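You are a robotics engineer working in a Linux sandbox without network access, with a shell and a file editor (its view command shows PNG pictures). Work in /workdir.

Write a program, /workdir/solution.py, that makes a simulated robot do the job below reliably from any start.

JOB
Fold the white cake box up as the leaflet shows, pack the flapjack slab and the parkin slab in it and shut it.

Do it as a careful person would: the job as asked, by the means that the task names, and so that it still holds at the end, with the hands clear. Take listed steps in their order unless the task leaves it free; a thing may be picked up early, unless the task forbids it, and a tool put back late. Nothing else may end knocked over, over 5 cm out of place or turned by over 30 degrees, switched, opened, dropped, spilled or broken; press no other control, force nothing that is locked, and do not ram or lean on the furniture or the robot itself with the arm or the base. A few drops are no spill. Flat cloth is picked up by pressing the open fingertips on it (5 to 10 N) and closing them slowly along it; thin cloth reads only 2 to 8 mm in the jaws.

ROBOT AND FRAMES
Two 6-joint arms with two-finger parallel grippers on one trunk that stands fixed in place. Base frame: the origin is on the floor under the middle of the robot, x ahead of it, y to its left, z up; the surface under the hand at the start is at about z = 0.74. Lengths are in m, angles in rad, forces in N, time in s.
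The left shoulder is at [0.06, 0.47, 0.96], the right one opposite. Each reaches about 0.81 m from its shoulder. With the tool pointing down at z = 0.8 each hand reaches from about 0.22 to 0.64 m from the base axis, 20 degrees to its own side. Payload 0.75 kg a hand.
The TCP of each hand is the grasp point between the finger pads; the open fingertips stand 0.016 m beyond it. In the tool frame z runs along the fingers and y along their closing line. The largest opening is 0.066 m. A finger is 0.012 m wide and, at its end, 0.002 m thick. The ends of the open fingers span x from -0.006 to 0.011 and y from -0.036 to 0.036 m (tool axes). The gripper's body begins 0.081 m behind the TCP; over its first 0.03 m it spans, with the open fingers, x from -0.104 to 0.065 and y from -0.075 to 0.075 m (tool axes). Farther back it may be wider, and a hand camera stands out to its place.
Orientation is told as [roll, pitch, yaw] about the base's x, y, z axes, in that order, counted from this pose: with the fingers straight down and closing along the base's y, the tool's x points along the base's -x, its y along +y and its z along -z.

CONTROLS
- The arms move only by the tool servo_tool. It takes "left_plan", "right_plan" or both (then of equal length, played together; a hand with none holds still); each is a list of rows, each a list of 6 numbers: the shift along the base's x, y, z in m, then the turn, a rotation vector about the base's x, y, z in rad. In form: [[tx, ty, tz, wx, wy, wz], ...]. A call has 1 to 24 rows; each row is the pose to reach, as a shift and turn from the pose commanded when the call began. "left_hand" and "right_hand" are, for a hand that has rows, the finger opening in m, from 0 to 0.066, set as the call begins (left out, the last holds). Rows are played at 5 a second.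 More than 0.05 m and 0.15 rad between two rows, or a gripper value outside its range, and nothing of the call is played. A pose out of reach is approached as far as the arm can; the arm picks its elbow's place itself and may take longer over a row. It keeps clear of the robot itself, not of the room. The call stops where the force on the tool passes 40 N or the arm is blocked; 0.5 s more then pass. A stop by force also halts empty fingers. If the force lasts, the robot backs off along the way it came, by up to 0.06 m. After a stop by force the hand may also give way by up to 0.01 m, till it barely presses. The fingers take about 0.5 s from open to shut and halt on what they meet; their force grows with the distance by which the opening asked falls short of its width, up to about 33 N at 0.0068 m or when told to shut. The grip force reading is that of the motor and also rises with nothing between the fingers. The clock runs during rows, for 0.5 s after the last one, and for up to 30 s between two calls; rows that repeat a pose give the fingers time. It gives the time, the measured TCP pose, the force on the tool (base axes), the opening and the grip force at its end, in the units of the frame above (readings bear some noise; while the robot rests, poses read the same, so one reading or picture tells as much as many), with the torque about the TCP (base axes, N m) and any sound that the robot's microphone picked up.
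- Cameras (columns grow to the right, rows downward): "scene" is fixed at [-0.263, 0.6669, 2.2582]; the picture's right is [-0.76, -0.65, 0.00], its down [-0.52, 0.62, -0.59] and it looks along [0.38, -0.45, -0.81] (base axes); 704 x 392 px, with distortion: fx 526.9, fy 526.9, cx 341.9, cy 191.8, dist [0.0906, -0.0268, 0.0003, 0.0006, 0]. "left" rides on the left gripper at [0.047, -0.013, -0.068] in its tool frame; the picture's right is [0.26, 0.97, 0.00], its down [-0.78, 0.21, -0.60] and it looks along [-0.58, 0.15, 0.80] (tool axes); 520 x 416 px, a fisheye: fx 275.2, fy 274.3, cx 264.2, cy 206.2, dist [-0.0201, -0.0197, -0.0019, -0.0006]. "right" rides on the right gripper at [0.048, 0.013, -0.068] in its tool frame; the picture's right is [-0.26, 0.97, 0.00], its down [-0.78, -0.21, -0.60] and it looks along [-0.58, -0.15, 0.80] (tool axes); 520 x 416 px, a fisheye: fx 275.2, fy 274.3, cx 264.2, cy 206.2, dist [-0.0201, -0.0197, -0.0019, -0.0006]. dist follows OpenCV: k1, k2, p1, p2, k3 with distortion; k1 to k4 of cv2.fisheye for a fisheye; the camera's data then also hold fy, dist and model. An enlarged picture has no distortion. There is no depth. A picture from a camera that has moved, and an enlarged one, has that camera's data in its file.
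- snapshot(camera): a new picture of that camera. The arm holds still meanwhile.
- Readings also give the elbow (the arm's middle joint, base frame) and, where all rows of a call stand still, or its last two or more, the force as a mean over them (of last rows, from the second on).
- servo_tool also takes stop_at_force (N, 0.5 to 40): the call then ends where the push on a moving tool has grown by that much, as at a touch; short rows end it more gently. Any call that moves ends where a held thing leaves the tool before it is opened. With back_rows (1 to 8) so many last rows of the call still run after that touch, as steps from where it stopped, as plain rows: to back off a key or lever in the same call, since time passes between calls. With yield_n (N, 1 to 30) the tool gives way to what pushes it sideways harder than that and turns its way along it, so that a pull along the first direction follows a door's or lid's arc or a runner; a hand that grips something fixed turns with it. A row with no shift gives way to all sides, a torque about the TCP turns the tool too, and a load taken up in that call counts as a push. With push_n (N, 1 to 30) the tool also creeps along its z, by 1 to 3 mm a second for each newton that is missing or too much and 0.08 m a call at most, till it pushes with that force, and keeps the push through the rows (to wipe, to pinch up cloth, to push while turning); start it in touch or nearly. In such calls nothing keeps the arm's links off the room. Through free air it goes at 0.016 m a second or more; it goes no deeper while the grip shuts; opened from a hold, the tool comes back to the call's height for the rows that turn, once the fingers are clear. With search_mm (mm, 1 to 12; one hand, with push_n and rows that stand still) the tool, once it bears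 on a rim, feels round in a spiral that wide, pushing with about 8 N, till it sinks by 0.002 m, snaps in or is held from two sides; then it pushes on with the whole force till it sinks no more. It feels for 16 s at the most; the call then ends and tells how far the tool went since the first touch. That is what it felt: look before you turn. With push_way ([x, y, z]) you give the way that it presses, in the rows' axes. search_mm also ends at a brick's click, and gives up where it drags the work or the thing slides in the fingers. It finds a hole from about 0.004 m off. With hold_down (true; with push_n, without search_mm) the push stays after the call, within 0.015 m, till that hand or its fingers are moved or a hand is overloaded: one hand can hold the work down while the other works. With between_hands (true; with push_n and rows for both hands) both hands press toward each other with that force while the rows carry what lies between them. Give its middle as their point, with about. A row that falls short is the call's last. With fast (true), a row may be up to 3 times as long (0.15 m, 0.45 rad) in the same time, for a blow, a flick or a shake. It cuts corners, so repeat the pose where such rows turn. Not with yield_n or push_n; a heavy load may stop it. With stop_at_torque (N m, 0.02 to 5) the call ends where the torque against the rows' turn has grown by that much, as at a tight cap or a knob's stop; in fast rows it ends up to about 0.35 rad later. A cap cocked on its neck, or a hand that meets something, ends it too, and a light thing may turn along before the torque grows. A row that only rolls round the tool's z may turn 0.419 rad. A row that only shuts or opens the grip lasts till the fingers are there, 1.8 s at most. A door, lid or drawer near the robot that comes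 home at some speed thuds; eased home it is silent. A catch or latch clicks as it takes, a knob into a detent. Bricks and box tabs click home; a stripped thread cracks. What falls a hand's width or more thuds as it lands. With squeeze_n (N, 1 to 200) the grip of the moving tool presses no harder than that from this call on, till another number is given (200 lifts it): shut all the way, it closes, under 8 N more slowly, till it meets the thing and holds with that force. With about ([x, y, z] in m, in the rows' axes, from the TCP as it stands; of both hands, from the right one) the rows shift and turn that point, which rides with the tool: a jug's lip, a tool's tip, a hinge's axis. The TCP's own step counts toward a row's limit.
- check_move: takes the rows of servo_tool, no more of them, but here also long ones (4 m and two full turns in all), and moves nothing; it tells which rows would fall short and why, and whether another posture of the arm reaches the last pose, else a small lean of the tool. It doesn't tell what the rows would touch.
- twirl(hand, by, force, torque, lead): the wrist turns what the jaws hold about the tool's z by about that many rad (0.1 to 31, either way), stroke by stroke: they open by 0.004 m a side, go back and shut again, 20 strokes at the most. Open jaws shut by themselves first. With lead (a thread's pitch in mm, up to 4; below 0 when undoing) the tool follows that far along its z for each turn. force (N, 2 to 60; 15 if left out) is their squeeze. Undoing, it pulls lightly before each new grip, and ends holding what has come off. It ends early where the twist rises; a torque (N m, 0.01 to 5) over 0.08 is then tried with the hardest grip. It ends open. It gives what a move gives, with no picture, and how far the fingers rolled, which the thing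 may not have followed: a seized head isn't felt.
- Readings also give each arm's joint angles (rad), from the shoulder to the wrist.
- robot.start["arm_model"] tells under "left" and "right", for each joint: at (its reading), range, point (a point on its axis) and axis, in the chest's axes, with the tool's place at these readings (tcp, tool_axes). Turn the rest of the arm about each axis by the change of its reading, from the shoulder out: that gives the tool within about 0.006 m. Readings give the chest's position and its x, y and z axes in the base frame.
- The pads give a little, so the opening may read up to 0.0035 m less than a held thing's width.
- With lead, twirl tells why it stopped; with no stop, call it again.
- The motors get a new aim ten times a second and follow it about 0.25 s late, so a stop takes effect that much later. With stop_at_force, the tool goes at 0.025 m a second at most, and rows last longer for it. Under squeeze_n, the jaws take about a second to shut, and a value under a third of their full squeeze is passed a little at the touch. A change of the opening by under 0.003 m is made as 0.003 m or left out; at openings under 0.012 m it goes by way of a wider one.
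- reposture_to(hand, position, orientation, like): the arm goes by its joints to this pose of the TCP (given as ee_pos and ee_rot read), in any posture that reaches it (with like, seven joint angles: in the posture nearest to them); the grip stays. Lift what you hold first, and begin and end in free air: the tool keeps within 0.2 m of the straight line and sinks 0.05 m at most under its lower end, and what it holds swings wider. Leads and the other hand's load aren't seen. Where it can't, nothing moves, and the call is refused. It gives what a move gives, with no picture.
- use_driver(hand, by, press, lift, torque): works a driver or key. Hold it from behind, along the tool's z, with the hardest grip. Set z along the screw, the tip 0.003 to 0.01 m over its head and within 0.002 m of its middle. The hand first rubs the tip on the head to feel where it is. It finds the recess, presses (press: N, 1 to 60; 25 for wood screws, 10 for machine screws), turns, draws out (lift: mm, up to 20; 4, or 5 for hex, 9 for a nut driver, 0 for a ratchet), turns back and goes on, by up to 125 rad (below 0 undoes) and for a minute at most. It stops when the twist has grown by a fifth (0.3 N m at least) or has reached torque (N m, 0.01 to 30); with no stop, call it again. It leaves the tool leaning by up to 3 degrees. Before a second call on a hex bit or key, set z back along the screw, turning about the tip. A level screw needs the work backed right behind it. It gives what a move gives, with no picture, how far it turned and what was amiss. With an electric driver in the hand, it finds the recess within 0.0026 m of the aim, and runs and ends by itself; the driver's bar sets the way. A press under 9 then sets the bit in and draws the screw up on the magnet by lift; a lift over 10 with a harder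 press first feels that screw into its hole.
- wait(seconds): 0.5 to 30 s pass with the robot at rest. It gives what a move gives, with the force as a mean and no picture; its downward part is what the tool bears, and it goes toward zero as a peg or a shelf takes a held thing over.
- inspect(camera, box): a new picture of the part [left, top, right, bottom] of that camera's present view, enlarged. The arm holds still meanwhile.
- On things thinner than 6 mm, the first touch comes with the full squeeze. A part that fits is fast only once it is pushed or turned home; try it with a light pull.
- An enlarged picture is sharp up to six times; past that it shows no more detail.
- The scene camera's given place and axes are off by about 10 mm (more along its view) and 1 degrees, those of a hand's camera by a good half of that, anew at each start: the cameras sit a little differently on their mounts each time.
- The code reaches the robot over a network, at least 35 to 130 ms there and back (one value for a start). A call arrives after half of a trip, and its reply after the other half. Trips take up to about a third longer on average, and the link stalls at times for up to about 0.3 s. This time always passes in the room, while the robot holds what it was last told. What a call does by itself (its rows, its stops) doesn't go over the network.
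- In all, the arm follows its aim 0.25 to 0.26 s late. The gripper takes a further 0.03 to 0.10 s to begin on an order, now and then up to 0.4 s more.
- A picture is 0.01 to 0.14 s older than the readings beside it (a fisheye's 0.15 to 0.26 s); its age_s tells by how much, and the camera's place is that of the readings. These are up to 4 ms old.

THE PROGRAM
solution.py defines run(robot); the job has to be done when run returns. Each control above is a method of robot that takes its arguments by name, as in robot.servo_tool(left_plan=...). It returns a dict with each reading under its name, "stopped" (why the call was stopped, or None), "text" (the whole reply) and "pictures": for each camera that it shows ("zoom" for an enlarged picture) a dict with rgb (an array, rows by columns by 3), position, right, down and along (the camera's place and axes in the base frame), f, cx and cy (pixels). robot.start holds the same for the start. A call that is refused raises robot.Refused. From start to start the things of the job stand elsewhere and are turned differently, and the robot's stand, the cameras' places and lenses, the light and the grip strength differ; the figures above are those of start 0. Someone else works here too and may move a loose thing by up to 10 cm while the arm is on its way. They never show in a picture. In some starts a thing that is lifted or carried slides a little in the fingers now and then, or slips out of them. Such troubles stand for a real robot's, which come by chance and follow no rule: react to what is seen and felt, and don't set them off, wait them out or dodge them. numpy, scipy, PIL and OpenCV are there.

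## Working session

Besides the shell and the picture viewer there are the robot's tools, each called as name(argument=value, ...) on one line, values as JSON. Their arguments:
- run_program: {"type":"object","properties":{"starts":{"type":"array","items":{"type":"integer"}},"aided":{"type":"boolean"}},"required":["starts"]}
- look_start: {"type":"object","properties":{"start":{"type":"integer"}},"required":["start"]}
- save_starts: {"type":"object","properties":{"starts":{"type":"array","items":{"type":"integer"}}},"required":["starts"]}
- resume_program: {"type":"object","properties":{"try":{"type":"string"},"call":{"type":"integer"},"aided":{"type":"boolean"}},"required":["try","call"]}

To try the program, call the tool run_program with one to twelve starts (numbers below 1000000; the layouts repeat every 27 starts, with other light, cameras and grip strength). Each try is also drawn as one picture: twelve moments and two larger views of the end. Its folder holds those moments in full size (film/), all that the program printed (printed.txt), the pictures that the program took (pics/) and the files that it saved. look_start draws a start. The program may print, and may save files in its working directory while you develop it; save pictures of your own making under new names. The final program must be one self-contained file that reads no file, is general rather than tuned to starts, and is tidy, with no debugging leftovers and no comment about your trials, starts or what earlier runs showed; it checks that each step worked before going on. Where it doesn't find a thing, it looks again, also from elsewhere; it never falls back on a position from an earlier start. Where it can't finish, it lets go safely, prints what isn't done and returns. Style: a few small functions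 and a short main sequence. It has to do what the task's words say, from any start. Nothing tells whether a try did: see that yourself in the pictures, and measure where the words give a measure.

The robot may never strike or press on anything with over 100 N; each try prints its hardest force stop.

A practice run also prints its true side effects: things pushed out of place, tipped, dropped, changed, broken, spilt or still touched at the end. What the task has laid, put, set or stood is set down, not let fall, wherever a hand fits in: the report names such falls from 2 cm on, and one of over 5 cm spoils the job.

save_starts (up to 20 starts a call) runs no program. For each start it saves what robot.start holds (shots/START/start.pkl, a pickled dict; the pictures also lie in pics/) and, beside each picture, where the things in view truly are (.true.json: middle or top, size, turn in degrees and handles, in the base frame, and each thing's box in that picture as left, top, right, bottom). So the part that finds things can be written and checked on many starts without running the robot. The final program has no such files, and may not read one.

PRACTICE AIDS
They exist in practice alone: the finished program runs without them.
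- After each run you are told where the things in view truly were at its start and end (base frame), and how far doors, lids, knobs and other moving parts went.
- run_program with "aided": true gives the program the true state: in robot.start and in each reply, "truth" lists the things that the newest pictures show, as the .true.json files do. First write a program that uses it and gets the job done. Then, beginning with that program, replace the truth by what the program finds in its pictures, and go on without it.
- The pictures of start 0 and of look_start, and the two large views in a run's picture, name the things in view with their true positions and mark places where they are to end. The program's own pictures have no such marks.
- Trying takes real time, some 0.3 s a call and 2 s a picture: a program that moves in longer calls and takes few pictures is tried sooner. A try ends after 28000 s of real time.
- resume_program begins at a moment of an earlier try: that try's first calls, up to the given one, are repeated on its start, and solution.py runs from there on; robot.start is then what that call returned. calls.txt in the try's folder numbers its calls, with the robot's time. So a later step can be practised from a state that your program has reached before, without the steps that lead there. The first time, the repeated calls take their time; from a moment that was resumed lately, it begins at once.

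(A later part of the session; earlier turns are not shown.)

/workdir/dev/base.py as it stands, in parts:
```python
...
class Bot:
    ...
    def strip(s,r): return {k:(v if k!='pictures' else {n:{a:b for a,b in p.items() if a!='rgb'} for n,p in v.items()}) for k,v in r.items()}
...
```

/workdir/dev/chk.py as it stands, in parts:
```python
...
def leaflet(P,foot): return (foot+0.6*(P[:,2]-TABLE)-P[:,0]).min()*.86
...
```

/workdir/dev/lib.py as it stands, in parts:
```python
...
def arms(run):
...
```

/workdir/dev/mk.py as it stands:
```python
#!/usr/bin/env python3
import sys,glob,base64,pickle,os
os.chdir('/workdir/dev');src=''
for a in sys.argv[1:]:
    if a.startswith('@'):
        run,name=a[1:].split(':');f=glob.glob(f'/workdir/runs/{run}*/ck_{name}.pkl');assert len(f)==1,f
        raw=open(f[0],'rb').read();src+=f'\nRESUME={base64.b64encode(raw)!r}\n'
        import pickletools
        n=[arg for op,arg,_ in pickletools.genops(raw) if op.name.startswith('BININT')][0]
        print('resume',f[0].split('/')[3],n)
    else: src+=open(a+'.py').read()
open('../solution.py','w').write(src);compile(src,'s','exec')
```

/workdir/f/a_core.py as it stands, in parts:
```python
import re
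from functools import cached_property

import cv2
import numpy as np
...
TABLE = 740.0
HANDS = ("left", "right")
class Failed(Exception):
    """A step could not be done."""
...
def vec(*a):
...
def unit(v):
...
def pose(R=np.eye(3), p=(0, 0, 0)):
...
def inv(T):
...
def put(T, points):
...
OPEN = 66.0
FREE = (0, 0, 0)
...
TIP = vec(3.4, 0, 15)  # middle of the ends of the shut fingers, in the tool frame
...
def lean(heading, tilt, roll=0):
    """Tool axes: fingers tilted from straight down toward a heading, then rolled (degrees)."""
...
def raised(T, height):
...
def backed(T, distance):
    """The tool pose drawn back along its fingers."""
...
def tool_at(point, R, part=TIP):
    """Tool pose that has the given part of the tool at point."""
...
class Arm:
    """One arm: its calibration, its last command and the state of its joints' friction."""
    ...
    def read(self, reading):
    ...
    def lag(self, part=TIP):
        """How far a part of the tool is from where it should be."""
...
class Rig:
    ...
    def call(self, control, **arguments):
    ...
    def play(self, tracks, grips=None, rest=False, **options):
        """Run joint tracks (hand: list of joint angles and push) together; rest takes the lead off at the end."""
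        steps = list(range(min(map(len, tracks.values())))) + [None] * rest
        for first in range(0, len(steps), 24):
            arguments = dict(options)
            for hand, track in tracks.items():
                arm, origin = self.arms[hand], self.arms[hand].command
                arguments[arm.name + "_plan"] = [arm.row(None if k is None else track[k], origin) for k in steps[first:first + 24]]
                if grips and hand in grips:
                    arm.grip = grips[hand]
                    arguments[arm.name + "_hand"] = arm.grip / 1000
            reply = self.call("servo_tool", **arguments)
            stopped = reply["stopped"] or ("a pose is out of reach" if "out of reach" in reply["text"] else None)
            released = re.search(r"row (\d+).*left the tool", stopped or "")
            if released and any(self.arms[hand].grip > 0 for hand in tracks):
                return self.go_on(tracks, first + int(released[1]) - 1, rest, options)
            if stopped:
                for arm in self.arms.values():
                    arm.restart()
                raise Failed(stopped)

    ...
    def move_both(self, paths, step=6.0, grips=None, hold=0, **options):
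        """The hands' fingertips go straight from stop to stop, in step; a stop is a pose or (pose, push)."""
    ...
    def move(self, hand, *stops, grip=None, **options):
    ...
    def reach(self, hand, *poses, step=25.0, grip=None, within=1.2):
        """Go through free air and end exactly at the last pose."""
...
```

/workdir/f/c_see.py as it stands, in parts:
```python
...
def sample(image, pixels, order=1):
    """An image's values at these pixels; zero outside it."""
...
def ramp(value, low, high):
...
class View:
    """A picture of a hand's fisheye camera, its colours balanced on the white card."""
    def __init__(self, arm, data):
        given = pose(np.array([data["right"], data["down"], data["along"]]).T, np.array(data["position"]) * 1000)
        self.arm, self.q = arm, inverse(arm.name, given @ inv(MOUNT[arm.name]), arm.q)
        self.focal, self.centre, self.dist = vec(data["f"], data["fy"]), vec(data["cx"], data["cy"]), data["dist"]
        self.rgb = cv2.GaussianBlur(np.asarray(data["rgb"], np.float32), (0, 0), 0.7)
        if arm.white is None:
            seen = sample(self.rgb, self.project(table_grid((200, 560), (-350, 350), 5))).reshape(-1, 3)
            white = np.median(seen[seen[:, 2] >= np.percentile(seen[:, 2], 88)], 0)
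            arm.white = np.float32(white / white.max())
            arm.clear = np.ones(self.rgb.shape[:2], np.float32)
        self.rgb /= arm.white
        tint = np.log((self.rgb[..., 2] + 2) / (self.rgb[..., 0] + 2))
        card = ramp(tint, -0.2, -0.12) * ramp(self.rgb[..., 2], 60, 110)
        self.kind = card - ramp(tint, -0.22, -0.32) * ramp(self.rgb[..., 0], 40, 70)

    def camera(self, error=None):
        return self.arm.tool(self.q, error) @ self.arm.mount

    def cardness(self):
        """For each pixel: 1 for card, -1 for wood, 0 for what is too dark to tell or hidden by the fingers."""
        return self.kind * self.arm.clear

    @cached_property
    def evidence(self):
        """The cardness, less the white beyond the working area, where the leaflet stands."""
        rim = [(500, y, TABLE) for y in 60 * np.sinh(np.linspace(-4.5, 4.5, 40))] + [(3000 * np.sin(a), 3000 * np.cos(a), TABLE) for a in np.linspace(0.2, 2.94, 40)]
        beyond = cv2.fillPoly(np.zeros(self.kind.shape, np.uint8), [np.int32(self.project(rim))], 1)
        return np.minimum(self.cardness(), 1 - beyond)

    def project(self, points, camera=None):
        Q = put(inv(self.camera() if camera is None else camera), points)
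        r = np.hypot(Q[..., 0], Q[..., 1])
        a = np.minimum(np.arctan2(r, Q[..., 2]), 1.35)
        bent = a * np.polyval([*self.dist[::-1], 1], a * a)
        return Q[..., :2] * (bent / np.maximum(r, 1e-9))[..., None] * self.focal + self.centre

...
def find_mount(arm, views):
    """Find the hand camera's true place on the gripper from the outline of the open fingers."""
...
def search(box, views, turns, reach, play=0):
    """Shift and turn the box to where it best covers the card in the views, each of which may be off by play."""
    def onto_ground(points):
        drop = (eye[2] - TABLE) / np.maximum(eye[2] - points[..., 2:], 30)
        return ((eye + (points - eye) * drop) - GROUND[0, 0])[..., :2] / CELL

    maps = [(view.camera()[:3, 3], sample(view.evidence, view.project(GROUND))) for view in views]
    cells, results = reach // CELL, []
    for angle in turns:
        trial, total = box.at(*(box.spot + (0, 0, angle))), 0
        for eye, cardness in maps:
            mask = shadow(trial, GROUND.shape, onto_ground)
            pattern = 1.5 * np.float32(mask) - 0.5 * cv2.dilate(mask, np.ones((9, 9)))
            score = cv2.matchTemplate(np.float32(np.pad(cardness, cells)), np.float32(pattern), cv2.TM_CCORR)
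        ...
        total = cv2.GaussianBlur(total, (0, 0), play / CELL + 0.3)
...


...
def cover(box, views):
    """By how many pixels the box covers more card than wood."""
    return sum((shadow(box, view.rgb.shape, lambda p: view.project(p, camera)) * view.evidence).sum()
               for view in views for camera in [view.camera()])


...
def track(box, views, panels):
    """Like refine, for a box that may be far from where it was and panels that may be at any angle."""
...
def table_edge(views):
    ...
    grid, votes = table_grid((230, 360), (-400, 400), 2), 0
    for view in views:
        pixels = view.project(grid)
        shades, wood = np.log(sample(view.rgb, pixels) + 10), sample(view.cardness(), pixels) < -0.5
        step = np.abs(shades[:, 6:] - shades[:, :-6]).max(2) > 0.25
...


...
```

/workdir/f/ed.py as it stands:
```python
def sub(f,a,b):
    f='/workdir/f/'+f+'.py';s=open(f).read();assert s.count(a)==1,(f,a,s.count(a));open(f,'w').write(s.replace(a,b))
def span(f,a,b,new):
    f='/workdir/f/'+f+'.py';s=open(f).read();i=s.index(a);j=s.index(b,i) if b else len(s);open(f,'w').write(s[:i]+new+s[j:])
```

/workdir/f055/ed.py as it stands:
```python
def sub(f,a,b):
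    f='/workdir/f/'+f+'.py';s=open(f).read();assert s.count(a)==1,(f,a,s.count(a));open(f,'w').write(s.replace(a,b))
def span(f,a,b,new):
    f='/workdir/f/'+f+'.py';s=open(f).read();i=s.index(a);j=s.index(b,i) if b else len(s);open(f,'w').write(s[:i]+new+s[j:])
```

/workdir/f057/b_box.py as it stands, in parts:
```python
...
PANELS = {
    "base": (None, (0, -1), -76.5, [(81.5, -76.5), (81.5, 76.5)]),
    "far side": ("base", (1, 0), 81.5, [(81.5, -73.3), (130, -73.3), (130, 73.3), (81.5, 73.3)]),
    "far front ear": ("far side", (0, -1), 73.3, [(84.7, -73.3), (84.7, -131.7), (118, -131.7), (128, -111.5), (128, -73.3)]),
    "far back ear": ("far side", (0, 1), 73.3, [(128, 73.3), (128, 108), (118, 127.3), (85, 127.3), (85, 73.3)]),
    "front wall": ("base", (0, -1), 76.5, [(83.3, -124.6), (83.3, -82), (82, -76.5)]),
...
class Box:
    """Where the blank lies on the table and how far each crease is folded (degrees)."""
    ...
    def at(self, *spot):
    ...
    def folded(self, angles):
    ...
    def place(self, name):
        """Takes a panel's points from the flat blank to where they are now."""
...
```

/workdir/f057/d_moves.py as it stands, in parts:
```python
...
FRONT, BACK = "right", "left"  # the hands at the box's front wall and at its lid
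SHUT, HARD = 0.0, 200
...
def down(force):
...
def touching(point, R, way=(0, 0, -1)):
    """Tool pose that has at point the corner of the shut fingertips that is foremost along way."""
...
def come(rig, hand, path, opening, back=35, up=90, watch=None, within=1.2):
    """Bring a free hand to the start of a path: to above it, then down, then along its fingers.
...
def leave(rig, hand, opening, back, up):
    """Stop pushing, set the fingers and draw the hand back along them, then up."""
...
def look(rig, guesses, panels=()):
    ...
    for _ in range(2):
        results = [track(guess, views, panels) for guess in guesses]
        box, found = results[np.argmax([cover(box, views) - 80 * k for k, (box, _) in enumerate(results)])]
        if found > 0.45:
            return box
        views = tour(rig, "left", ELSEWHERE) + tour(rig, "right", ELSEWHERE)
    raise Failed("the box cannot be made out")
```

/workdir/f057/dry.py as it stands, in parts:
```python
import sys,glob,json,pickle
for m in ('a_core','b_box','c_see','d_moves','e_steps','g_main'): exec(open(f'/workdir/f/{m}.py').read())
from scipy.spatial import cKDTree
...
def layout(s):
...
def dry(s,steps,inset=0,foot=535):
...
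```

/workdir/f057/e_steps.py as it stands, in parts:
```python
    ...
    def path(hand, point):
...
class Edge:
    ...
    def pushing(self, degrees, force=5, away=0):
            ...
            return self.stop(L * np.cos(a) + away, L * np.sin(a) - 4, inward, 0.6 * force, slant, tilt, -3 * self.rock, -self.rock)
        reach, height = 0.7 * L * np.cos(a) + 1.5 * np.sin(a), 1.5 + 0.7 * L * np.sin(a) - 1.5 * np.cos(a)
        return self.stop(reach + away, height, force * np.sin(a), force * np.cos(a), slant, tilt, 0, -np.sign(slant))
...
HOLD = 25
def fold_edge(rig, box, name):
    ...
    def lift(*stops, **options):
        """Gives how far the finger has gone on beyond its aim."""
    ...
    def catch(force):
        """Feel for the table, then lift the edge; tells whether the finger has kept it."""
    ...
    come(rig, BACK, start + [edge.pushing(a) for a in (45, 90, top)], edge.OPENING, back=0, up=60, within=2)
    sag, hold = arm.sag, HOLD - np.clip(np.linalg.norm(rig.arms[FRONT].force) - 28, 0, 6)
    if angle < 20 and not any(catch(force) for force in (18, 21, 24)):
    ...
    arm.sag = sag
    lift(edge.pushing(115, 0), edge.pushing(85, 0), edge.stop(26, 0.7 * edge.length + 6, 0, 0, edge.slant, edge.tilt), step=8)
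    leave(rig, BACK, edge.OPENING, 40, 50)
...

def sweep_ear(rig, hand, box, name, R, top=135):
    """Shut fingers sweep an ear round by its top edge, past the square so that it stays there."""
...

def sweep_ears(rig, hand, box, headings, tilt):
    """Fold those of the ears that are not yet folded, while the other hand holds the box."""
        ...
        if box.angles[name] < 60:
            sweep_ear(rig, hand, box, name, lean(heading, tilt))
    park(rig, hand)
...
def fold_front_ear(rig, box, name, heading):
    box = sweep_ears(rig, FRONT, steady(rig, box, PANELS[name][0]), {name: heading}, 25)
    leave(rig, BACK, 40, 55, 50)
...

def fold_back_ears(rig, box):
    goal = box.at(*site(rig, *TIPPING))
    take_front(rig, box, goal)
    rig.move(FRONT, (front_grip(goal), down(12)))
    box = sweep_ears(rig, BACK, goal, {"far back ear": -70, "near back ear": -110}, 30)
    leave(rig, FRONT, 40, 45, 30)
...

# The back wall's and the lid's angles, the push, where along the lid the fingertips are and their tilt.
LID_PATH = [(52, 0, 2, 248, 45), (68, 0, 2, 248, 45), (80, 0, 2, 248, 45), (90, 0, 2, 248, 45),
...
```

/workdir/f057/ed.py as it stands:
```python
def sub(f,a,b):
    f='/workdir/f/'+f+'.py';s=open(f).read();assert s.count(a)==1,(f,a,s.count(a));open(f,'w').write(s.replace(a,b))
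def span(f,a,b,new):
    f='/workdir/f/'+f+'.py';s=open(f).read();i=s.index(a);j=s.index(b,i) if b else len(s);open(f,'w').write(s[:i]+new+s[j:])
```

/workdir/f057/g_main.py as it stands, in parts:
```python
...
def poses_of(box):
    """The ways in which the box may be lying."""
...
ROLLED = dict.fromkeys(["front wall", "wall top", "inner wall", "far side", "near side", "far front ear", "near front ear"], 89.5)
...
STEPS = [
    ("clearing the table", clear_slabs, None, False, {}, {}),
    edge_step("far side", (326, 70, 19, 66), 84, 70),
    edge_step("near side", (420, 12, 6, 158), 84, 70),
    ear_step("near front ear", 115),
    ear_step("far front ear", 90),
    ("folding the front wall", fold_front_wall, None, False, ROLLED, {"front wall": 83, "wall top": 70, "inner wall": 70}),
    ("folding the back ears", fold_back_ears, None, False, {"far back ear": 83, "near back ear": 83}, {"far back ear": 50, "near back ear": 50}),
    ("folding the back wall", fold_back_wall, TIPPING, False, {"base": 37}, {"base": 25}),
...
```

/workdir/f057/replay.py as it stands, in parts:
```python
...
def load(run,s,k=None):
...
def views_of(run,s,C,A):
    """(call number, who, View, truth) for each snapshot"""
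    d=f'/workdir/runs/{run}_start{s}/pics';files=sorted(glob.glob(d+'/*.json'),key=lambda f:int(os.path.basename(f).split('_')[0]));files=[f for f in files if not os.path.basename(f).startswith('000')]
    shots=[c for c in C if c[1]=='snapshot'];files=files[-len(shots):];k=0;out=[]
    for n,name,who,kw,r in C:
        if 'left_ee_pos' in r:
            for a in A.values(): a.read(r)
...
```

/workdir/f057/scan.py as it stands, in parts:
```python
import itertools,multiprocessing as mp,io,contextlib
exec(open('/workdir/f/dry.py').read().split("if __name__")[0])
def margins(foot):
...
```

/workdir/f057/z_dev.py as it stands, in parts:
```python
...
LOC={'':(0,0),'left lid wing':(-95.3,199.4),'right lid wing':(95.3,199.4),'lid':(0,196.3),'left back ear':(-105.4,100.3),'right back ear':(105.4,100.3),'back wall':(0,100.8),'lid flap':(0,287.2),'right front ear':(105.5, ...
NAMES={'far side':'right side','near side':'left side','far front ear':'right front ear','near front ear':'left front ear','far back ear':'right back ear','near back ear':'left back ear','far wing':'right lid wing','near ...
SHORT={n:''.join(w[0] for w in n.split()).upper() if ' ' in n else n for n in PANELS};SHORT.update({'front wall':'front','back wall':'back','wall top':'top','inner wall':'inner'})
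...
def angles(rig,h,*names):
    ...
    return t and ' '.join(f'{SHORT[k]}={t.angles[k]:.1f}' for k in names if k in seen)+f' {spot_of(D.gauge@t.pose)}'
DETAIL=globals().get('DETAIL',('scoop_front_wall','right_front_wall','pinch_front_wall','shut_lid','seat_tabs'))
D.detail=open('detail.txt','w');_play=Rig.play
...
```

View /tmp/m.png

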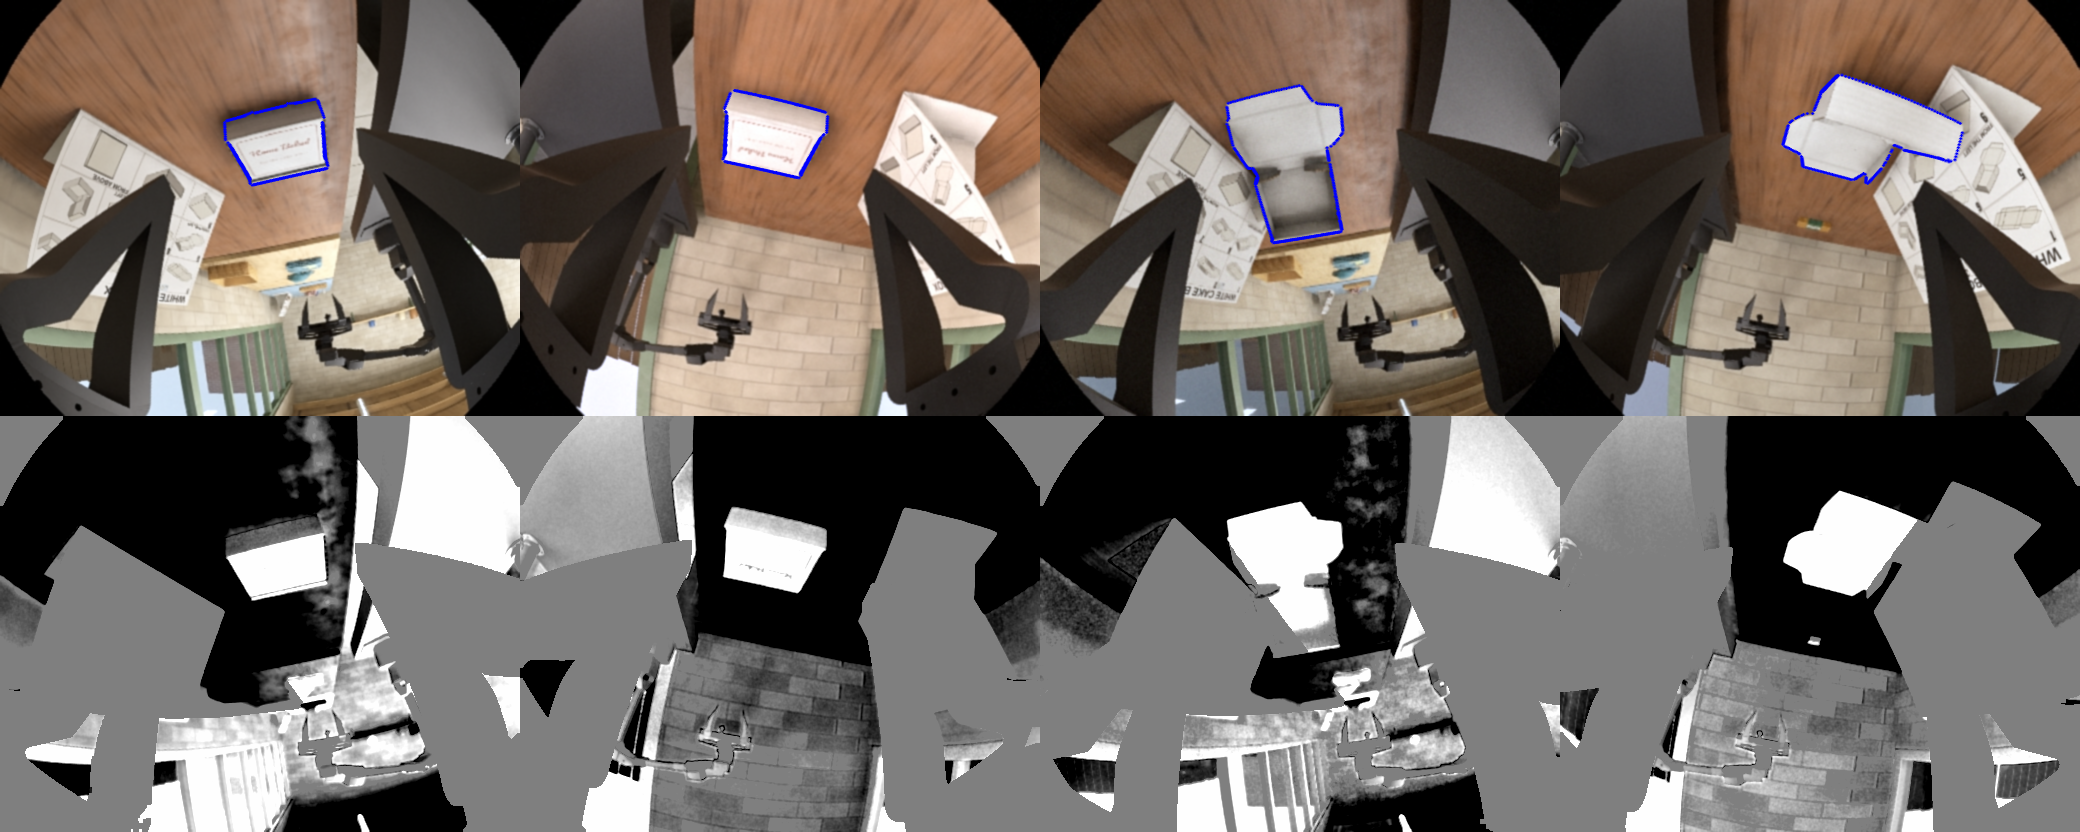

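```bash
cd /workdir/f; cat > /tmp/e.py <<'E'
exec(open('/workdir/f/ed.py').read())
span('c_see','''        """The cardness, less the white beyond''','''    def project(self''','''        """The cardness, less the pale things on both sides of the working area: the robot's stand and the leaflet."""
        ys = 60 * np.sinh(np.linspace(-4.5, 4.5, 40))
        area = self.project([(180, y, TABLE) for y in ys] + [(500, -y, TABLE) for y in ys])
        return np.minimum(self.cardness(), cv2.fillPoly(np.zeros(self.kind.shape, np.uint8), [np.int32(area)], 1))

''')
sub('d_moves','''        results = [track(guess, views, panels) for guess in guesses]
        box, found = results[np.argmax([cover(box, views) - 80 * k for k, (box, _) in enumerate(results)])]
        if found > 0.45:
            return box
''','''        boxes = [box for box, found in (track(guess, views, panels) for guess in guesses) if found > 0.45]
        if boxes:
            return boxes[np.argmax([cover(box, views) - 80 * k for k, box in enumerate(boxes)])]
''')
E
python3 /tmp/e.py; cat > /workdir/f/reg.py <<'E'
exec(open('/workdir/f/replay.py').read())
cv2.setNumThreads(1)
run=sys.argv[1];rng=np.random.default_rng(0)
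for s in sys.argv[2:]:
    C,A,ck=load(run,s,0);V={v[0]:v[2] for v in views_of(run,s,C,A)};prev=None;out=[]
    for k in range(1,15):
        f=f'/workdir/runs/{run}_start{s}/ck_{k}.pkl'
        if not os.path.exists(f): break
        ck=pickle.load(open(f,'rb'));b=Box(*ck['box']);vs=[V[ck['n']-1],V[ck['n']]];what,_,_,_,folds,least=STEPS[k-1]
        a=rng.uniform(0,6.3);o=[]
        for d in (vec(6,-6,2),vec(90*np.cos(a),90*np.sin(a),10)):
            old=(prev or b).at(*(b.spot+d));G=poses_of(old.folded(folds))+[old]*bool(folds)
            R=[track(g,vs,least) for g in G];R=[r for r in R if r[1]>.45]
            if not R: o.append('LOST');continue
            r,fd=R[np.argmax([cover(r[0],vs)-80*j for j,r in enumerate(R)])];e=np.abs(r.spot-b.spot).max();da={n:round(r.angles[n]-b.angles[n]) for n in PANELS if abs(r.angles[n]-b.angles[n])>8}
            if e>3 or da or fd<.55: o.append(f'e{e:.0f} f{fd:.2f} {da}')
        if o: out.append(f'{k}:{o}')
        prev=b
    print(s,*out,flush=True)
E
export OMP_NUM_THREADS=1; (timeout 570 python3 reg.py 057 35 52 7 5 45 0 > /tmp/r1.txt 2>&1 &  timeout 570 python3 reg.py 057 47 11 2 23 14 12 > /tmp/r2.txt 2>&1; wait); cat /tmp/r1.txt /tmp/r2.txt
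```

```text
35 5:["e0 f0.87 {'far front ear': 9}"] 11:["e1 f0.76 {'flap': -9}"]
52
7 2:["e0 f0.78 {'far back ear': 10}"]
5 2:["e0 f0.63 {'far back ear': 9}"]
45 2:["e2 f0.69 {'far side': 17, 'far front ear': -18}", "e2 f0.69 {'far side': 17, 'far front ear': -18}"] 6:["e1 f0.96 {'wall top': -15}"]
0 10:["e0 f0.82 {'near wing': -8}"]
47
11 11:["e0 f0.81 {'flap': -9}"]
2
23
14 6:["e2 f0.94 {'wall top': 16}"]
12
```

```bash
cd /workdir/f; cat > /tmp/a.py <<'E'
import sys
src=''.join(open(f'/workdir/f/{m}.py').read() for m in ('a_core','b_box','c_see','d_moves','e_steps','g_main')).replace('[(500, -y, TABLE)','[(FAR, -y, TABLE)')
exec(open('/workdir/f/replay.py').read());exec(src);cv2.setNumThreads(1)
for a in sys.argv[1:]:
    run,s=a.split(':');C=pickle.load(open(f'/workdir/runs/{run}_start{s}/calls.pkl','rb'));r0=[c for c in C if 'left_ee_pos' in c[4]][0][4]
    A={h:Arm(h,r0) for h in HANDS};shots=[c[0] for c in C if c[1]=='snapshot']
    d=f'/workdir/runs/{run}_start{s}/pics';files=sorted([f for f in glob.glob(d+'/*.json') if not os.path.basename(f).startswith('000')],key=lambda f:int(os.path.basename(f).split('_')[0]))[:16]
    V=[];k=0
    for n,name,who,kw,r in C:
        if 'left_ee_pos' in r:
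            for x in A.values(): x.read(r)
        if name=='snapshot':
            data=json.load(open(files[k]));data['rgb']=cv2.imread(files[k][:-4]+'png')[...,::-1];k+=1;V.append(View(A[kw['camera']],data))
            if k==16: break
    for h in HANDS: find_mount(A[h],[v for v in V if v.arm is A[h]])
    L=[l for l in open(f'/workdir/runs/{run}_start{s}/log.txt') if 'survey' in l][0];x=float(L.split('[')[1].split()[0]);o=[]
    for FAR in (500,x-10):
        for v in V: v.__dict__.pop('evidence',None)
        o.append(search(Box((380,0,0)),V,range(-90,270,10),250,play=25).spot)
    print(a,L.strip()[:45],*o,flush=True)
E
export OMP_NUM_THREADS=1; (timeout 570 python3 /tmp/a.py 057:0 057:12 057:14 057:45 057:47 057:52 055:21 > /tmp/r1.txt 2>&1 &  timeout 570 python3 /tmp/a.py 057:2 057:23 057:35 057:5 057:7 057:11 > /tmp/r2.txt 2>&1; wait); cat /tmp/r1.txt /tmp/r2.txt; python3 -c "
exec(open('dry.py').read().split('if __name__')[0])
print([(s,*layout(s)[0].round()) for s in range(27)])" | sed 's/np.float64//g'
```

```text
057:0 40 survey [ 322.6 -127.2  -31.1]  [ 3.7 -0.8  [ 310. -130.  -30.] [ 300. -140.  -30.]
057:12 40 survey [404.6 -87.2  41.9]  [-0.4 -1.7  0. [400. -80.  40.] [395. -75.  40.]
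057:14 40 survey [429.9 -34.6  71.8] M [-1.4  1.2  0 [420.  40. 110.] [415.  40. 110.]
057:45 40 survey [ 435.8 -112.5   64.9]  [-4.9  0.5  [ 425. -115.   60.] [ 415. -110.   60.]
057:47 40 survey [474.2 -95.3  19.1]  [4.4 1.7 0.1]  [455. -95.  20.] [335.  70. 210.]
057:52 40 survey [320.7 -51.2 -19.8] M [4.1 5.5 0.5] [310.  85. 200.] [295.  95. 200.]
055:21 40 survey [386.7 -66.5  50.5] M [ 4.3 -1.5  0 [375.  55. 130.] [265. -30. -50.]
057:2 40 survey [393.7 -73.6 -15.8] M [ 1.4 -3.5 -0 [385.  50. 200.] [380.  55. 200.]
057:23 40 survey [322.1 -18.7 -26.8]  [ 5.6 -2.6 -0. [310. -15. -30.] [300. -15. -30.]
057:35 40 survey [478.7 -97.7  23.4]  [0.6 0.6 0. ]  [470. -95.  20.] [470. -95.  20.]
057:5 40 survey [489.9 -18.7  -8.4]  [16.6 -3.6 -0. [465. -10. -10.] [465. -15. -10.]
057:7 40 survey [ 324.6 -156.4  -22. ] M [-1.3 -1.9 [330. 150. 200.] [290. 155. 210.]
057:11 40 survey [340.    4.7   1.3]  [4.5 0.6 0. ]  [330.   0.   0.] [325.   0.   0.]
[(0, (319.0), (-126.0), (-31.0)), (1, (400.0), (31.0), (39.0)), (2, (392.0), (-70.0), (-15.0)), (3, (423.0), (-49.0), (0.0)), (4, (396.0), (-109.0), (-5.0)), (5, (473.0), (-15.0), (-8.0)), (6, (384.0), (-69.0), (0.0)), (7, (326.0), (-155.0), (-22.0)), (8, (478.0), (-98.0), (23.0)), (9, (450.0), (-102.0), (23.0)), (10, (354.0), (-33.0), (-32.0)), (11, (336.0), (4.0), (1.0)), (12, (405.0), (-85.0), (42.0)), (13, (496.0), (-27.0), (5.0)), (14, (431.0), (-36.0), (72.0)), (15, (435.0), (28.0), (54.0)), (16, (400.0), (34.0), (-16.0)), (17, (289.0), (-17.0), (-8.0)), (18, (441.0), (-113.0), (65.0)), (19, (347.0), (102.0), (23.0)), (20, (470.0), (-97.0), (19.0)), (21, (382.0), (-65.0), (50.0)), (22, (392.0), (-32.0), (16.0)), (23, (316.0), (-16.0), (-27.0)), (24, (426.0), (35.0), (5.0)), (25, (317.0), (-57.0), (-20.0)), (26, (353.0), (-7.0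), (10.0))]
```

```bash
cd /workdir/f; cat > /tmp/e.py <<'E'
exec(open('/workdir/f/ed.py').read())
sub('a_core','import re\nfrom functools import cached_property\n\n','import re\n\n')
span('c_see','''    @cached_property''','''    def project(self''','''    def confine(self, far):
        """Leave the pale things on both sides of the work, the robot's stand and the leaflet, out of the evidence."""
        ys = 60 * np.sinh(np.linspace(-4.5, 4.5, 40))
        outline = self.project([(180, y, TABLE) for y in ys] + [(far, -y, TABLE) for y in ys])
        self.area = cv2.fillPoly(np.zeros(self.kind.shape, np.uint8), [np.int32(outline)], 1)

    def evidence(self):
        return np.minimum(self.cardness(), self.area)

''')
sub('c_see','''ramp(self.rgb[..., 0], 40, 70)
''','''ramp(self.rgb[..., 0], 40, 70)
        self.area = 1
''')
sub('c_see','sample(view.evidence, ','sample(view.evidence(), ')
sub('c_see','* view.evidence).sum()','* view.evidence()).sum()')
sub('d_moves','''        boxes = [box for box, found in''','''        for view in views:
            view.confine(max(500, guesses[0].spot[0] + 70))
        boxes = [box for box, found in''')
# a refused call
sub('a_core','''            reply = self.call("servo_tool", **arguments)
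            stopped''','''            try:
                reply = self.call("servo_tool", **arguments)
            except self.robot.Refused as refusal:
                reply = {"stopped": str(refusal)}
            stopped''')
# edge folds
sub('e_steps','''reach, height = 0.7 * L * np.cos(a) + 1.5 * np.sin(a), 1.5 + 0.7 * L * np.sin(a) - 1.5 * np.cos(a)''','''reach, height = 0.75 * L * np.cos(a) + 1.5 * np.sin(a), 1.5 + 0.75 * L * np.sin(a) - 1.5 * np.cos(a)''')
span('e_steps','''    sag, hold = arm.sag,''','''    lift(edge.pushing(115, 0)''','''    hold, push = HOLD - np.clip(np.linalg.norm(rig.arms[FRONT].force) - 28, 0, 6), 7
    if angle < 20 and not any(catch(force) for force in (18, 21, 24)):
        raise Failed(f"the finger slips off the edge of the {name}")
    for degrees in (60, 78, 96, (96 + top) / 2, top, top):
        lift(edge.pushing(degrees, push), step=5, hold=1)
        push = np.clip(push - 0.3 * arm.lag() @ unit(arm.push), 4, 12)
    rig.call("wait", seconds=5)
''')
# ears
sub('e_steps','def sweep_ear(rig, hand, box, name, R, top=135):','def sweep_ear(rig, hand, box, name, R, top):')
sub('e_steps','def sweep_ears(rig, hand, box, headings, tilt):','def sweep_ears(rig, hand, box, headings, tilt, top):')
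sub('e_steps','sweep_ear(rig, hand, box, name, lean(heading, tilt))','sweep_ear(rig, hand, box, name, lean(heading, tilt), top)')
sub('e_steps','{name: heading}, 25)','{name: heading}, 25, 135)')
sub('e_steps','"near back ear": -110}, 30)','"near back ear": -110}, 30, 153)')
sub('e_steps','''def fold_back_ears(rig, box):
''','''def fold_back_ears(rig, box):
    """These ears must stay fully square, or their lower edges jam against the back wall when it is folded."""
''')
sub('g_main','{"far back ear": 83, "near back ear": 83}','{"far back ear": 92, "near back ear": 92}')
E
python3 /tmp/e.py; sed -i 's/old=(prev or b).at(\*(b.spot+d));/old=(prev or b).at(*(b.spot+d));[v.confine(max(500,old.spot[0]+70)) for v in vs];/' reg.py
cat > /tmp/a.py <<'E'
exec(open('/workdir/f/dry.py').read().split('if __name__')[0])
np.set_printoptions(precision=1)
# ear angle that the finger's shape forces
def fpts():
    P=[]
    for z in np.arange(-40,14.81,1):
        t=(14.8-z);hy=1.77+t*20.55/48.67;x1=8.33+t*9.94/48.67;x0=-1.53-t*22.73/64.5;hy0=max(1.0,t*6.16/64.5)
        for u in np.linspace(0,1,12):
            for s in(-1,1): P.append((x0+(x1-x0)*u,s*(hy0+(hy-hy0)*u),z))
    return np.array(P)
FP=fpts();box=Box((0,0,0)).folded(ROLLED)
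for name,hd in (('far back ear',-70),('near back ear',-110)):
  for top in (135,145,153,160):
    side,(x,y)=PANELS[name][0],np.sign(PANELS[name][3][0])
    frame=box.folded({name:top,side:87}).place(name);T=tool_at(put(frame,(x*128,y*103,-10.5)),lean(hd,30),vec(2.4,0,1));P=put(T,FP)
    for a in np.arange(90,180,.5):
        Q=put(inv(box.folded({name:a,side:89}).place(name)),P);m=(abs(Q[:,0])<128)&(abs(Q[:,1])<127)&(abs(Q[:,1])>73)&(Q[:,2]>0)&(abs(Q[:,0])+abs(Q[:,1])*.52<184.2)
        if not m.any(): break
    print(name,top,a,put(T,TIP)-(0,0,TABLE))
E
python3 /tmp/a.py; grep -n "def fingers" -A8 /workdir/dev/chk.py
```

```text
far back ear 135 136.0 [56.6 55.  36.9]
far back ear 145 145.0 [59.2 50.1 36.7]
far back ear 153 152.0 [61.9 46.5 36.6]
far back ear 160 158.0 [64.6 43.7 36.4]
near back ear 135 136.0 [-56.6  55.   36.9]
near back ear 145 145.0 [-59.2  50.1  36.7]
near back ear 153 152.0 [-61.9  46.5  36.6]
near back ear 160 158.0 [-64.6  43.7  36.4]
7:def fingers(w):
8-    out=[]
9-    for d in np.arange(0,81,4.):
10-        x0,x1=-1.5-min(d,65)*.352,8.3+min(d,55)*.204;y0=d*.094;y1=1.8+min(d,55)*.422
11-        for s in(-1,1): out+=[(x,s*(w/2+y),15-d) for x in np.linspace(x0,x1,4) for y in(y0,y1)]
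12-    return np.array(out)
13-def body(h):
14-    s=SIGN[h]
15-    return np.r_[cuboid((-20,20),(-75,75),(-106,-81)),cuboid((40,64),(s*13-13,s*13+13),(-99,-72)),cuboid((20,45),(-10,10),(-110,-90)),cuboid((-116,-65),(-21,21),(-143,-100)),cuboid((-65,-40),(-12,12),(-130,-110)),cuboid((-40,12),(-30,30),(-138,-106)),cuboid((-22,22),(-26,26),(-220,-138))]
```

```bash
cd /workdir/f; cat > /tmp/e.py <<'E'
exec(open('/workdir/f/ed.py').read())
span('e_steps','''# The back wall's and the lid's angles''',None,'''# The back wall's and the lid's angles, the push, where along the lid the upper fingertip is, and the fingers' tilt.
LID_PATH = [(52, 0, 2, 248, 45), (68, 0, 2, 248, 45), (80, 0, 2, 240, 45), (90, 0, 2, 225, 45),
            (90, 15, 2, 205, 42), (90, 30, 3, 188, 38), (90, 45, 3, 176, 34), (90, 58, 3, 170, 32)]
LID_OPENING = 60


def closing(box, wall, lid, force, y, tilt, away=0):
    """A stop with the back hand's upper finger on the lid's outside, or under its end while it leans far back."""
    frame, R = box.folded({"back wall": wall, "lid": lid}).place("lid"), box.pose[:3, :3] @ lean(-90, tilt, 90)
    upper = vec(0, np.sign(R[2, 1]), 0)
    point = put(frame, (0, y, -away)) if wall + lid > 69 else put(frame, (0, 269, -away)) + 20 * unit(R[:, 2] - 0.42 * R @ upper)
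    return tool_at(point, R, TIP + upper * (LID_OPENING / 2 + 1)), frame[:3, 2] * force


def backing(box, lid, force, support=0):
    """Like closing, with the lower finger behind the back wall to take the push on the flap."""
    T, push = closing(box, 90, lid, force, 180, np.interp(lid, (62, 70, 77, 90), (35.5, 29.5, 25.5, 21)))
    return T, push - box.pose[:3, 1] * support


def tucking(box, lid, flap, force):
    frame = box.folded({"back wall": 90, "lid": lid, "flap": flap}).place("flap")
    return touching(put(frame, (0, 293, 0)), box.pose[:3, :3] @ lean(90, 55, 90), frame[:3, 2]), frame[:3, 2] * force


def raise_lid(rig, box):
    """The back hand brings the lid over while the front hand steadies the box."""
    wall, lid = box.angles["back wall"], box.angles["lid"]
    path = [stage for stage in LID_PATH if sum(stage[:2]) > wall + lid + 5] or LID_PATH[-1:]
    resting = touching(put(box.pose, (0, -69, 51)), box.pose[:3, :3] @ lean(90, 55, 90))
    waiting = backed(resting, 58)
    come(rig, FRONT, [raised(resting, 8), waiting, tucking(box, 62, 15, 0)], SHUT, back=0, up=40, watch=box)
    rig.move(FRONT, resting, (resting, down(8)), step=4)
    come(rig, BACK, [closing(box, wall, lid, 0, *path[0][3:], away=10), backing(box, 90, 0)], LID_OPENING, back=50, up=10)
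    rig.move(BACK, closing(box, wall, lid, 1, *path[0][3:]), *[closing(box, *stage) for stage in path], step=8)
    rig.move(BACK, backing(box, 60, 2.5, 2), step=4, hold=2)
    rig.move(FRONT, (resting, FREE), waiting, raised(waiting, 45), step=12)


def shut_lid(rig, box):
    """Bend the flap back under the lid, lower it inside the front wall and press the lid home."""
    def tuck(*stages):
        rig.move_both({BACK: [backing(box, lid, 2.5 + force / 3, force) for lid, _, force in stages],
                       FRONT: [tucking(box, *stage) for stage in stages]}, step=4, hold=2)

    raise_lid(rig, box)
    rig.reach(FRONT, tucking(box, 62, 15, 0)[0], step=10)
    tuck((62, 45, 0), (62, 68, 0), (62, 85, 3), (62, 100, 5.5), (62, 112, 7))
    force = 7
    for lids in ((62,), (64,), (70, 75, 78)):
        shortfall = (rig.arms[BACK].lag() - rig.arms[FRONT].lag()) @ box.pose[:3, 1]
        force = np.clip(force + 0.3 * shortfall, 5, 12)
        tuck(*[(lid, 112, force) for lid in lids])
    rig.move(BACK, backing(box, 83, 9, force), step=3, hold=2)
    rig.move_both({BACK: [backing(box, 86, 10)], FRONT: [(backed(tucking(box, 78, 112, 0)[0], 12), FREE)]}, step=3)
    leave(rig, FRONT, SHUT, 40, 20)
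    rig.move(BACK, backing(box, 93, 15), step=3, hold=4)
    rig.call("wait", seconds=5)
    leave(rig, BACK, OPEN, 40, 30)
    return box
''')
s=open('/workdir/f/z_dev.py').read().replace("'shut_lid','seat_tabs')","'shut_lid','raise_lid')").replace("('scoop_front_wall','right_front_wall','pinch_front_wall',","('right_front_wall','fold_back_wall',");open('/workdir/f/z_dev.py','w').write(s)
E
python3 /tmp/e.py; cat > /tmp/a.py <<'E'
exec(open('/workdir/f/dry.py').read().split('if __name__')[0])
for edge in (0,305):
    for t,r in dry(11,STEPS,edge,535+edge*.2).items(): print(edge,t,':',r)
    # clearance of the two grippers from the card in the last step
np.set_printoptions(precision=1)
b=Box((0,0,0)).folded({**ROLLED,'far wing':92,'near wing':92,'flap':69})
for st in [closing(b,38,0,0,248,45,10)]+[closing(b,*s) for s in LID_PATH]+[backing(b,l,0) for l in (60,62,70,78,86,93)]:
    T=st[0];print(*[put(T,TIP+(0,s*30.5,0))[1:]-(0,TABLE) for s in (1,-1)])
E
python3 /tmp/a.py
```

```text
0 clearing the table : 
0 folding the far side : 
0 folding the near side : hands=19@498
0 folding the near front ear : 
0 folding the far front ear : 
0 folding the front wall : 
0 folding the back ears : Lplate=21@1084
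0 folding the back wall : 
0 folding the far wing : 
0 folding the near wing : 
0 folding the flap : 
0 locking the front wall's tabs : 
0 packing the slabs : 
0 shutting the lid : 
305 clearing the table : 
305 folding the far side : 
305 folding the near side : hands=19@500
305 folding the near front ear : 
305 folding the far front ear : 
305 folding the front wall : 
305 folding the back ears : 
305 folding the back wall : 
305 folding the far wing : 
305 folding the near wing : 
305 folding the flap : 
305 locking the front wall's tabs : 
305 packing the slabs : Rreach=21@2073
305 shutting the lid : 
[228.1  92.1] [271.2  49. ]
[189.  133.4] [232.1  90.3]
[142.8 160.6] [185.9 117.4]
[106.7 161.9] [149.9 118.8]
[ 78.4 149.6] [121.5 106.5]
[ 57.5 127.3] [102.9  86.5]
[ 46.5 105. ] [94.6 67.4]
[41.7 86.8] [92.3 52.6]
[39.3 74.7] [91.  42.4]
[29.8 78.4] [79.4 42.9]
[28.8 76.7] [78.4 41.3]
[25.5 69.8] [78.6 39.7]
[23.2 62.5] [78.4 36.5]
[21.9 54.9] [78.3 31.6]
[21.7 48.1] [78.6 26.3]
```

```bash
cd /workdir/f; grep shut_lid /workdir/runs/057_start11/detail.txt | sed -n '14,42p' | cut -c1-200; grep -h "right_front_wall\|injected" /workdir/runs/057_start{0,7}/detail.txt | cut -c1-200; awk '/== 5/{on=1} /== 6/{on=0} on' /workdir/runs/057_start{0,7}/log.txt | cut -c1-200
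```

```text
632 shut_lid 1336 r[ -7. -74.  51.] F[-3. -3. 11.] w0 [354. -25.  -1.] FBE=86 back=50 NBE=86 lid=43
642 shut_lid 1338 l[-1. -7. 96.] F[ 0. -1.  3.] w0 [354. -25.  -1.] back=84 lid=69 NBE=89 FS=91
644 shut_lid 1339 r[  -7. -119.  116.] F[ 2.  2. -2.] w0 [354. -25.  -1.] FBE=89
646 shut_lid 1340 l[  2. -13.  83.] F[-4.  3.  3.] w0 [354. -25.  -1.] back=86 lid=75
648 shut_lid 1341 r[ -8. -87. 105.] F[-1. -1.  0.] w0 [354. -25.  -1.]
654 shut_lid 1342 r[  5. -68.  74.] F[-2. -5.  1.] w0 [354. -25.  -1.] flap=78
656 shut_lid 1344 l[  2. -16.  78.] F[-2.  6.  5.] w0 r[  4. -68.  67.] F[-5. -6.  6.] w0 [354. -25.  -1.] lid=79 flap=81
658 shut_lid 1344 l[  3. -17.  77.] F[-8. 14. 14.] w0 r[  5. -68.  67.] F[ -8. -11.  13.] w0 [354. -25.  -1.]
660 shut_lid 1345 l[  3. -21.  78.] F[-7. 14. 18.] w0 [355. -26.  -0.] back=91 lid=73 flap=87
662 shut_lid 1346 r[  1. -99.  80.] F[ 2.  2. -4.] w0 [356. -27.  -0.]
664 shut_lid 1347 l[  3. -21.  78.] F[-9. 15. 30.] w0 [358. -30.  -1.] flap=84
667 shut_lid 1349 l[  2. -20.  54.] F[ 1. -2.  3.] w0 [357. -27.  -1.] lid=89 flap=6
669 shut_lid 1349 l[  0. -18. 113.] F[-0.  1. -4.] w0 [357. -27.  -1.] back=83 lid=65 flap=18
697 shut_lid 1336 r[ -6. -69.  51.] F[-3. -2.  9.] w0 [346. -17.  -1.] lid=53 back=51
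704 shut_lid 1338 l[ 0. 64. 98.] F[1. 1. 7.] w0 [348. -84.  -2.] back=61 lid=62
706 shut_lid 1339 r[ -8. -51. 114.] F[ 3.  1. -4.] w0 [348. -84.  -2.] FBE=91
708 shut_lid 1340 l[ 0. 71. 86.] F[-5.  7.  8.] w0 [349. -96.  -2.]
710 shut_lid 1341 r[-11.  -5. 103.] F[-2. -0. -2.] w0 [349. -96.  -2.]
713 shut_lid 1342 r[-10.  15.  72.] F[-2. -2.  2.] w0 [349. -96.  -2.] back=64
715 shut_lid 1344 l[ 0. 70. 82.] F[-5.  7. 11.] w0 r[-12.  18.  66.] F[-2. -2.  3.] w0 [350. -99.  -2.]
717 shut_lid 1344 l[ 1. 76. 75.] F[-4.  6. 10.] w0 r[-13.  24.  59.] F[-3. -2.  3.] w0 [ 350. -105.   -2.]
719 shut_lid 1345 l[ 1. 79. 70.] F[-3.  7. 11.] w0 [ 351. -109.   -2.] lid=60
721 shut_lid 1346 r[-11.  -7.  78.] F[ 2.  2. -5.] w0 [ 351. -109.   -2.] FW=92
723 shut_lid 1347 l[ 1. 78. 69.] F[-6.  9. 25.] w0 [ 351. -113.   -2.] back=66
726 shut_lid 1349 l[ 1. 85. 61.] F[-2.  4.  7.] w0 [ 352. -119.   -3.]
728 shut_lid 1349 l[ -7.  86. 111.] F[ 1. -0. -3.] w0 [ 352. -119.   -2.] back=52 lid=54
757 shut_lid 1336 r[ -5. -71.  51.] F[-2. -1.  7.] w0 [347. -18.  -1.] FBE=87
763 shut_lid 1338 l[ -1.  61. 102.] F[-1.  3.  9.] w0 [350. -82.  -3.] back=61 lid=62
765 shut_lid 1339 r[ -5. -55. 116.] F[ 1.  1. -3.] w0 [351. -82.  -3.] FBE=90
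303 right_front_wall 1135 r[  4. -58.  36.] F[-4. -7.  4.] w44 [375.   1.   1.] top=90 inner=21
345 right_front_wall 1135 r[  2. -58.  36.] F[-2. -7.  5.] w44 [381.   3.   2.] top=89 inner=23
244 == 5 folding the front wall t=487 min=30
253  glance err [ 0.1 -0.3  0. ] goal err [1.1 0.2 0.2]
274  FAILED Failed('injected') ['fold_front_wall', 'pinch_front_wall', 'move', 'move_both', 'play_']
284  look [376.  26.   0.] 0.91 err [-0.1  7.9  0.2] front=57/52 top=-3/58 inner=70/15
294  glance err [1.1 7.8 0.3] goal err [ 2.5 10.9  0.4]
326   NOTE ['fold_front_wall', 'seat_tabs'] ['heard: click, click']
337  look [376.   2.   0.] 0.79 err [-0.1  1.6  0.1] FS=93/90 FFE=90/90 front=89/89 top=88/93 inner=88/86 NS=93/91
292 == 5 folding the front wall t=580 min=34
300  glance err [-0.6 -1.4  0.1] goal err [0.1 3.5 0.1]
320  FAILED Failed('injected') ['fold_front_wall', 'pinch_front_wall', 'move', 'move_both', 'play_']
330  look [377.  22.   0.] 0.81 err [-0.5  6.9 -0.1] front=46/52 top=26/58 inner=54/16
339  glance err [0.2 6.5 0.3] goal err [-5.   8.5 -1. ]
368   NOTE ['fold_front_wall', 'seat_tabs'] ['heard: click, click']
379  look [383.   3.   2.] 0.91 err [ 0.3 -0.  -0.1] FS=93/89 FFE=90/90 front=89/89 top=88/94 inner=88/85 NS=93/91 NFE=90/90
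```

```bash
cd /workdir/f; cat > /tmp/e.py <<'E'
exec(open('/workdir/f/ed.py').read())
sub('e_steps','''LID_OPENING = 60
''','''# A lid that has sprung open again is pushed at its foot first, or its wings would land on the back ears.
SPRUNG_PATH = [(50, 48, 1, 137, 35), (70, 45, 4, 137, 35), (90, 45, 5, 137, 33), (90, 58, 3, 170, 32)]
LID_OPENING = 60
''')
span('e_steps','''def raise_lid''',None,'''def raise_lid(rig, box):
    """The back hand brings the lid over while the front hand steadies the box."""
    wall, lid = box.angles["back wall"], box.angles["lid"]
    path = SPRUNG_PATH if wall + lid > 75 else [(wall, lid, 1, 248, 45)] + [stage for stage in LID_PATH if stage[0] > wall]
    resting = touching(put(box.pose, (0, -69, 51)), box.pose[:3, :3] @ lean(90, 55, 90))
    waiting = backed(resting, 58)
    come(rig, FRONT, [raised(resting, 8), waiting, tucking(box, 62, -10, 0)], SHUT, back=0, up=40, watch=box)
    rig.move(FRONT, resting, (resting, down(10)), step=4)
    come(rig, BACK, [closing(box, *path[0], away=10), backing(box, 90, 0)], LID_OPENING, back=50, up=10)
    rig.move(BACK, *[closing(box, *stage) for stage in path], step=8)
    rig.move(BACK, backing(box, 60, 2.5, 2), step=4, hold=2)
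    rig.move(FRONT, (resting, FREE), waiting, raised(waiting, 70), step=12)


def tuck_flap(rig, box):
    """The front hand bends the flap back under the lid; both hands lower it inside the front wall."""
    def tuck(*stages):
        rig.move_both({BACK: [backing(box, lid, 2.5 + force / 3, force) for lid, _, force in stages],
                       FRONT: [tucking(box, *stage) for stage in stages]}, step=4, hold=2)

    rig.move(FRONT, *[tucking(box, 62, flap, 0) for flap in (-10, 20, 45)], step=10)
    tuck((62, 68, 0), (62, 85, 3), (62, 100, 5.5), (62, 112, 7))
    force = 7
    for lids in ((62,), (64,), (70, 75, 78)):
        shortfall = (rig.arms[BACK].lag() - rig.arms[FRONT].lag()) @ box.pose[:3, 1]
        force = np.clip(force + 0.3 * shortfall, 5, 12)
        tuck(*[(lid, 112, force) for lid in lids])
    rig.move(BACK, backing(box, 83, 9, force), step=3, hold=2)
    rig.move_both({BACK: [backing(box, 86, 10)], FRONT: [(backed(tucking(box, 78, 112, 0)[0], 12), FREE)]}, step=3)
    leave(rig, FRONT, SHUT, 40, 20)


def shut_lid(rig, box):
    if box.angles["back wall"] + box.angles["lid"] < 155:
        raise_lid(rig, box)
        tuck_flap(rig, box)
    else:
        come(rig, BACK, [backing(box, 62, 0), backing(box, 90, 0)], LID_OPENING, back=30, up=30, watch=box)
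    rig.move(BACK, backing(box, 93, 15), step=3, hold=4)
    rig.call("wait", seconds=5)
    leave(rig, BACK, OPEN, 40, 30)
    return box
''')
sub('e_steps','''    rig.move(FRONT, *[tucking(box, 62, flap, 0) for flap in (-10, 20, 45)], step=10)
''','''    rig.reach(FRONT, tucking(box, 62, -10, 0)[0], step=10)
    rig.move(FRONT, tucking(box, 62, 20, 0), tucking(box, 62, 45, 0))
''')
s=open('/workdir/f/z_dev.py').read().replace("'shut_lid','raise_lid')","'shut_lid','raise_lid','tuck_flap')");open('/workdir/f/z_dev.py','w').write(s)
E
python3 /tmp/e.py; cat > /tmp/a.py <<'E'
exec(open('/workdir/f/dry.py').read().split('if __name__')[0])
for edge in (0,305):
    r=dry(11,STEPS,edge,535+edge*.2);print(edge,{k:v for k,v in r.items() if v})
    st=list(STEPS[-1]);st[1]=lambda rig,box:shut_lid(rig,box.folded({'back wall':50,'lid':48}))
    r=dry(11,STEPS[:-1]+[st],edge,535+edge*.2);print(r['shutting the lid'])
    st[1]=lambda rig,box:shut_lid(rig,box.folded({'back wall':86,'lid':80}))
    r=dry(11,STEPS[:-1]+[st],edge,535+edge*.2);print(r['shutting the lid'])
np.set_printoptions(precision=1)
b=Box((0,0,0)).folded({**ROLLED,'far wing':92,'near wing':92,'flap':69})
for st in [closing(b,*SPRUNG_PATH[0],10)]+[closing(b,*s) for s in SPRUNG_PATH]:
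    T=st[0];print(*[put(T,TIP+(0,s*30.5,0))[1:]-(0,TABLE) for s in (1,-1)])
E
python3 /tmp/a.py; grep -n "DETAIL=" z_dev.py
```

```text
0 {'folding the near side': 'hands=19@498', 'folding the back ears': 'Lplate=21@1084'}


305 {'folding the near side': 'hands=19@500', 'packing the slabs': 'Rreach=21@2073'}


[117.6  51.9] [167.5  16.9]
[107.7  50.5] [157.6  15.5]
[89.6 58.3] [139.5  23.3]
[69.3 59.2] [120.4  26. ]
[39.3 74.7] [91.  42.4]
81:DETAIL=globals().get('DETAIL',('right_front_wall','fold_back_wall','shut_lid','raise_lid','tuck_flap'))
```

```bash
cd /workdir/f; ./mk.py "inject={3356:[('tuck_flap',4)]}"; python3 -m pyflakes ../solution.py 2>/dev/null | head
```

```text
(no output)
```

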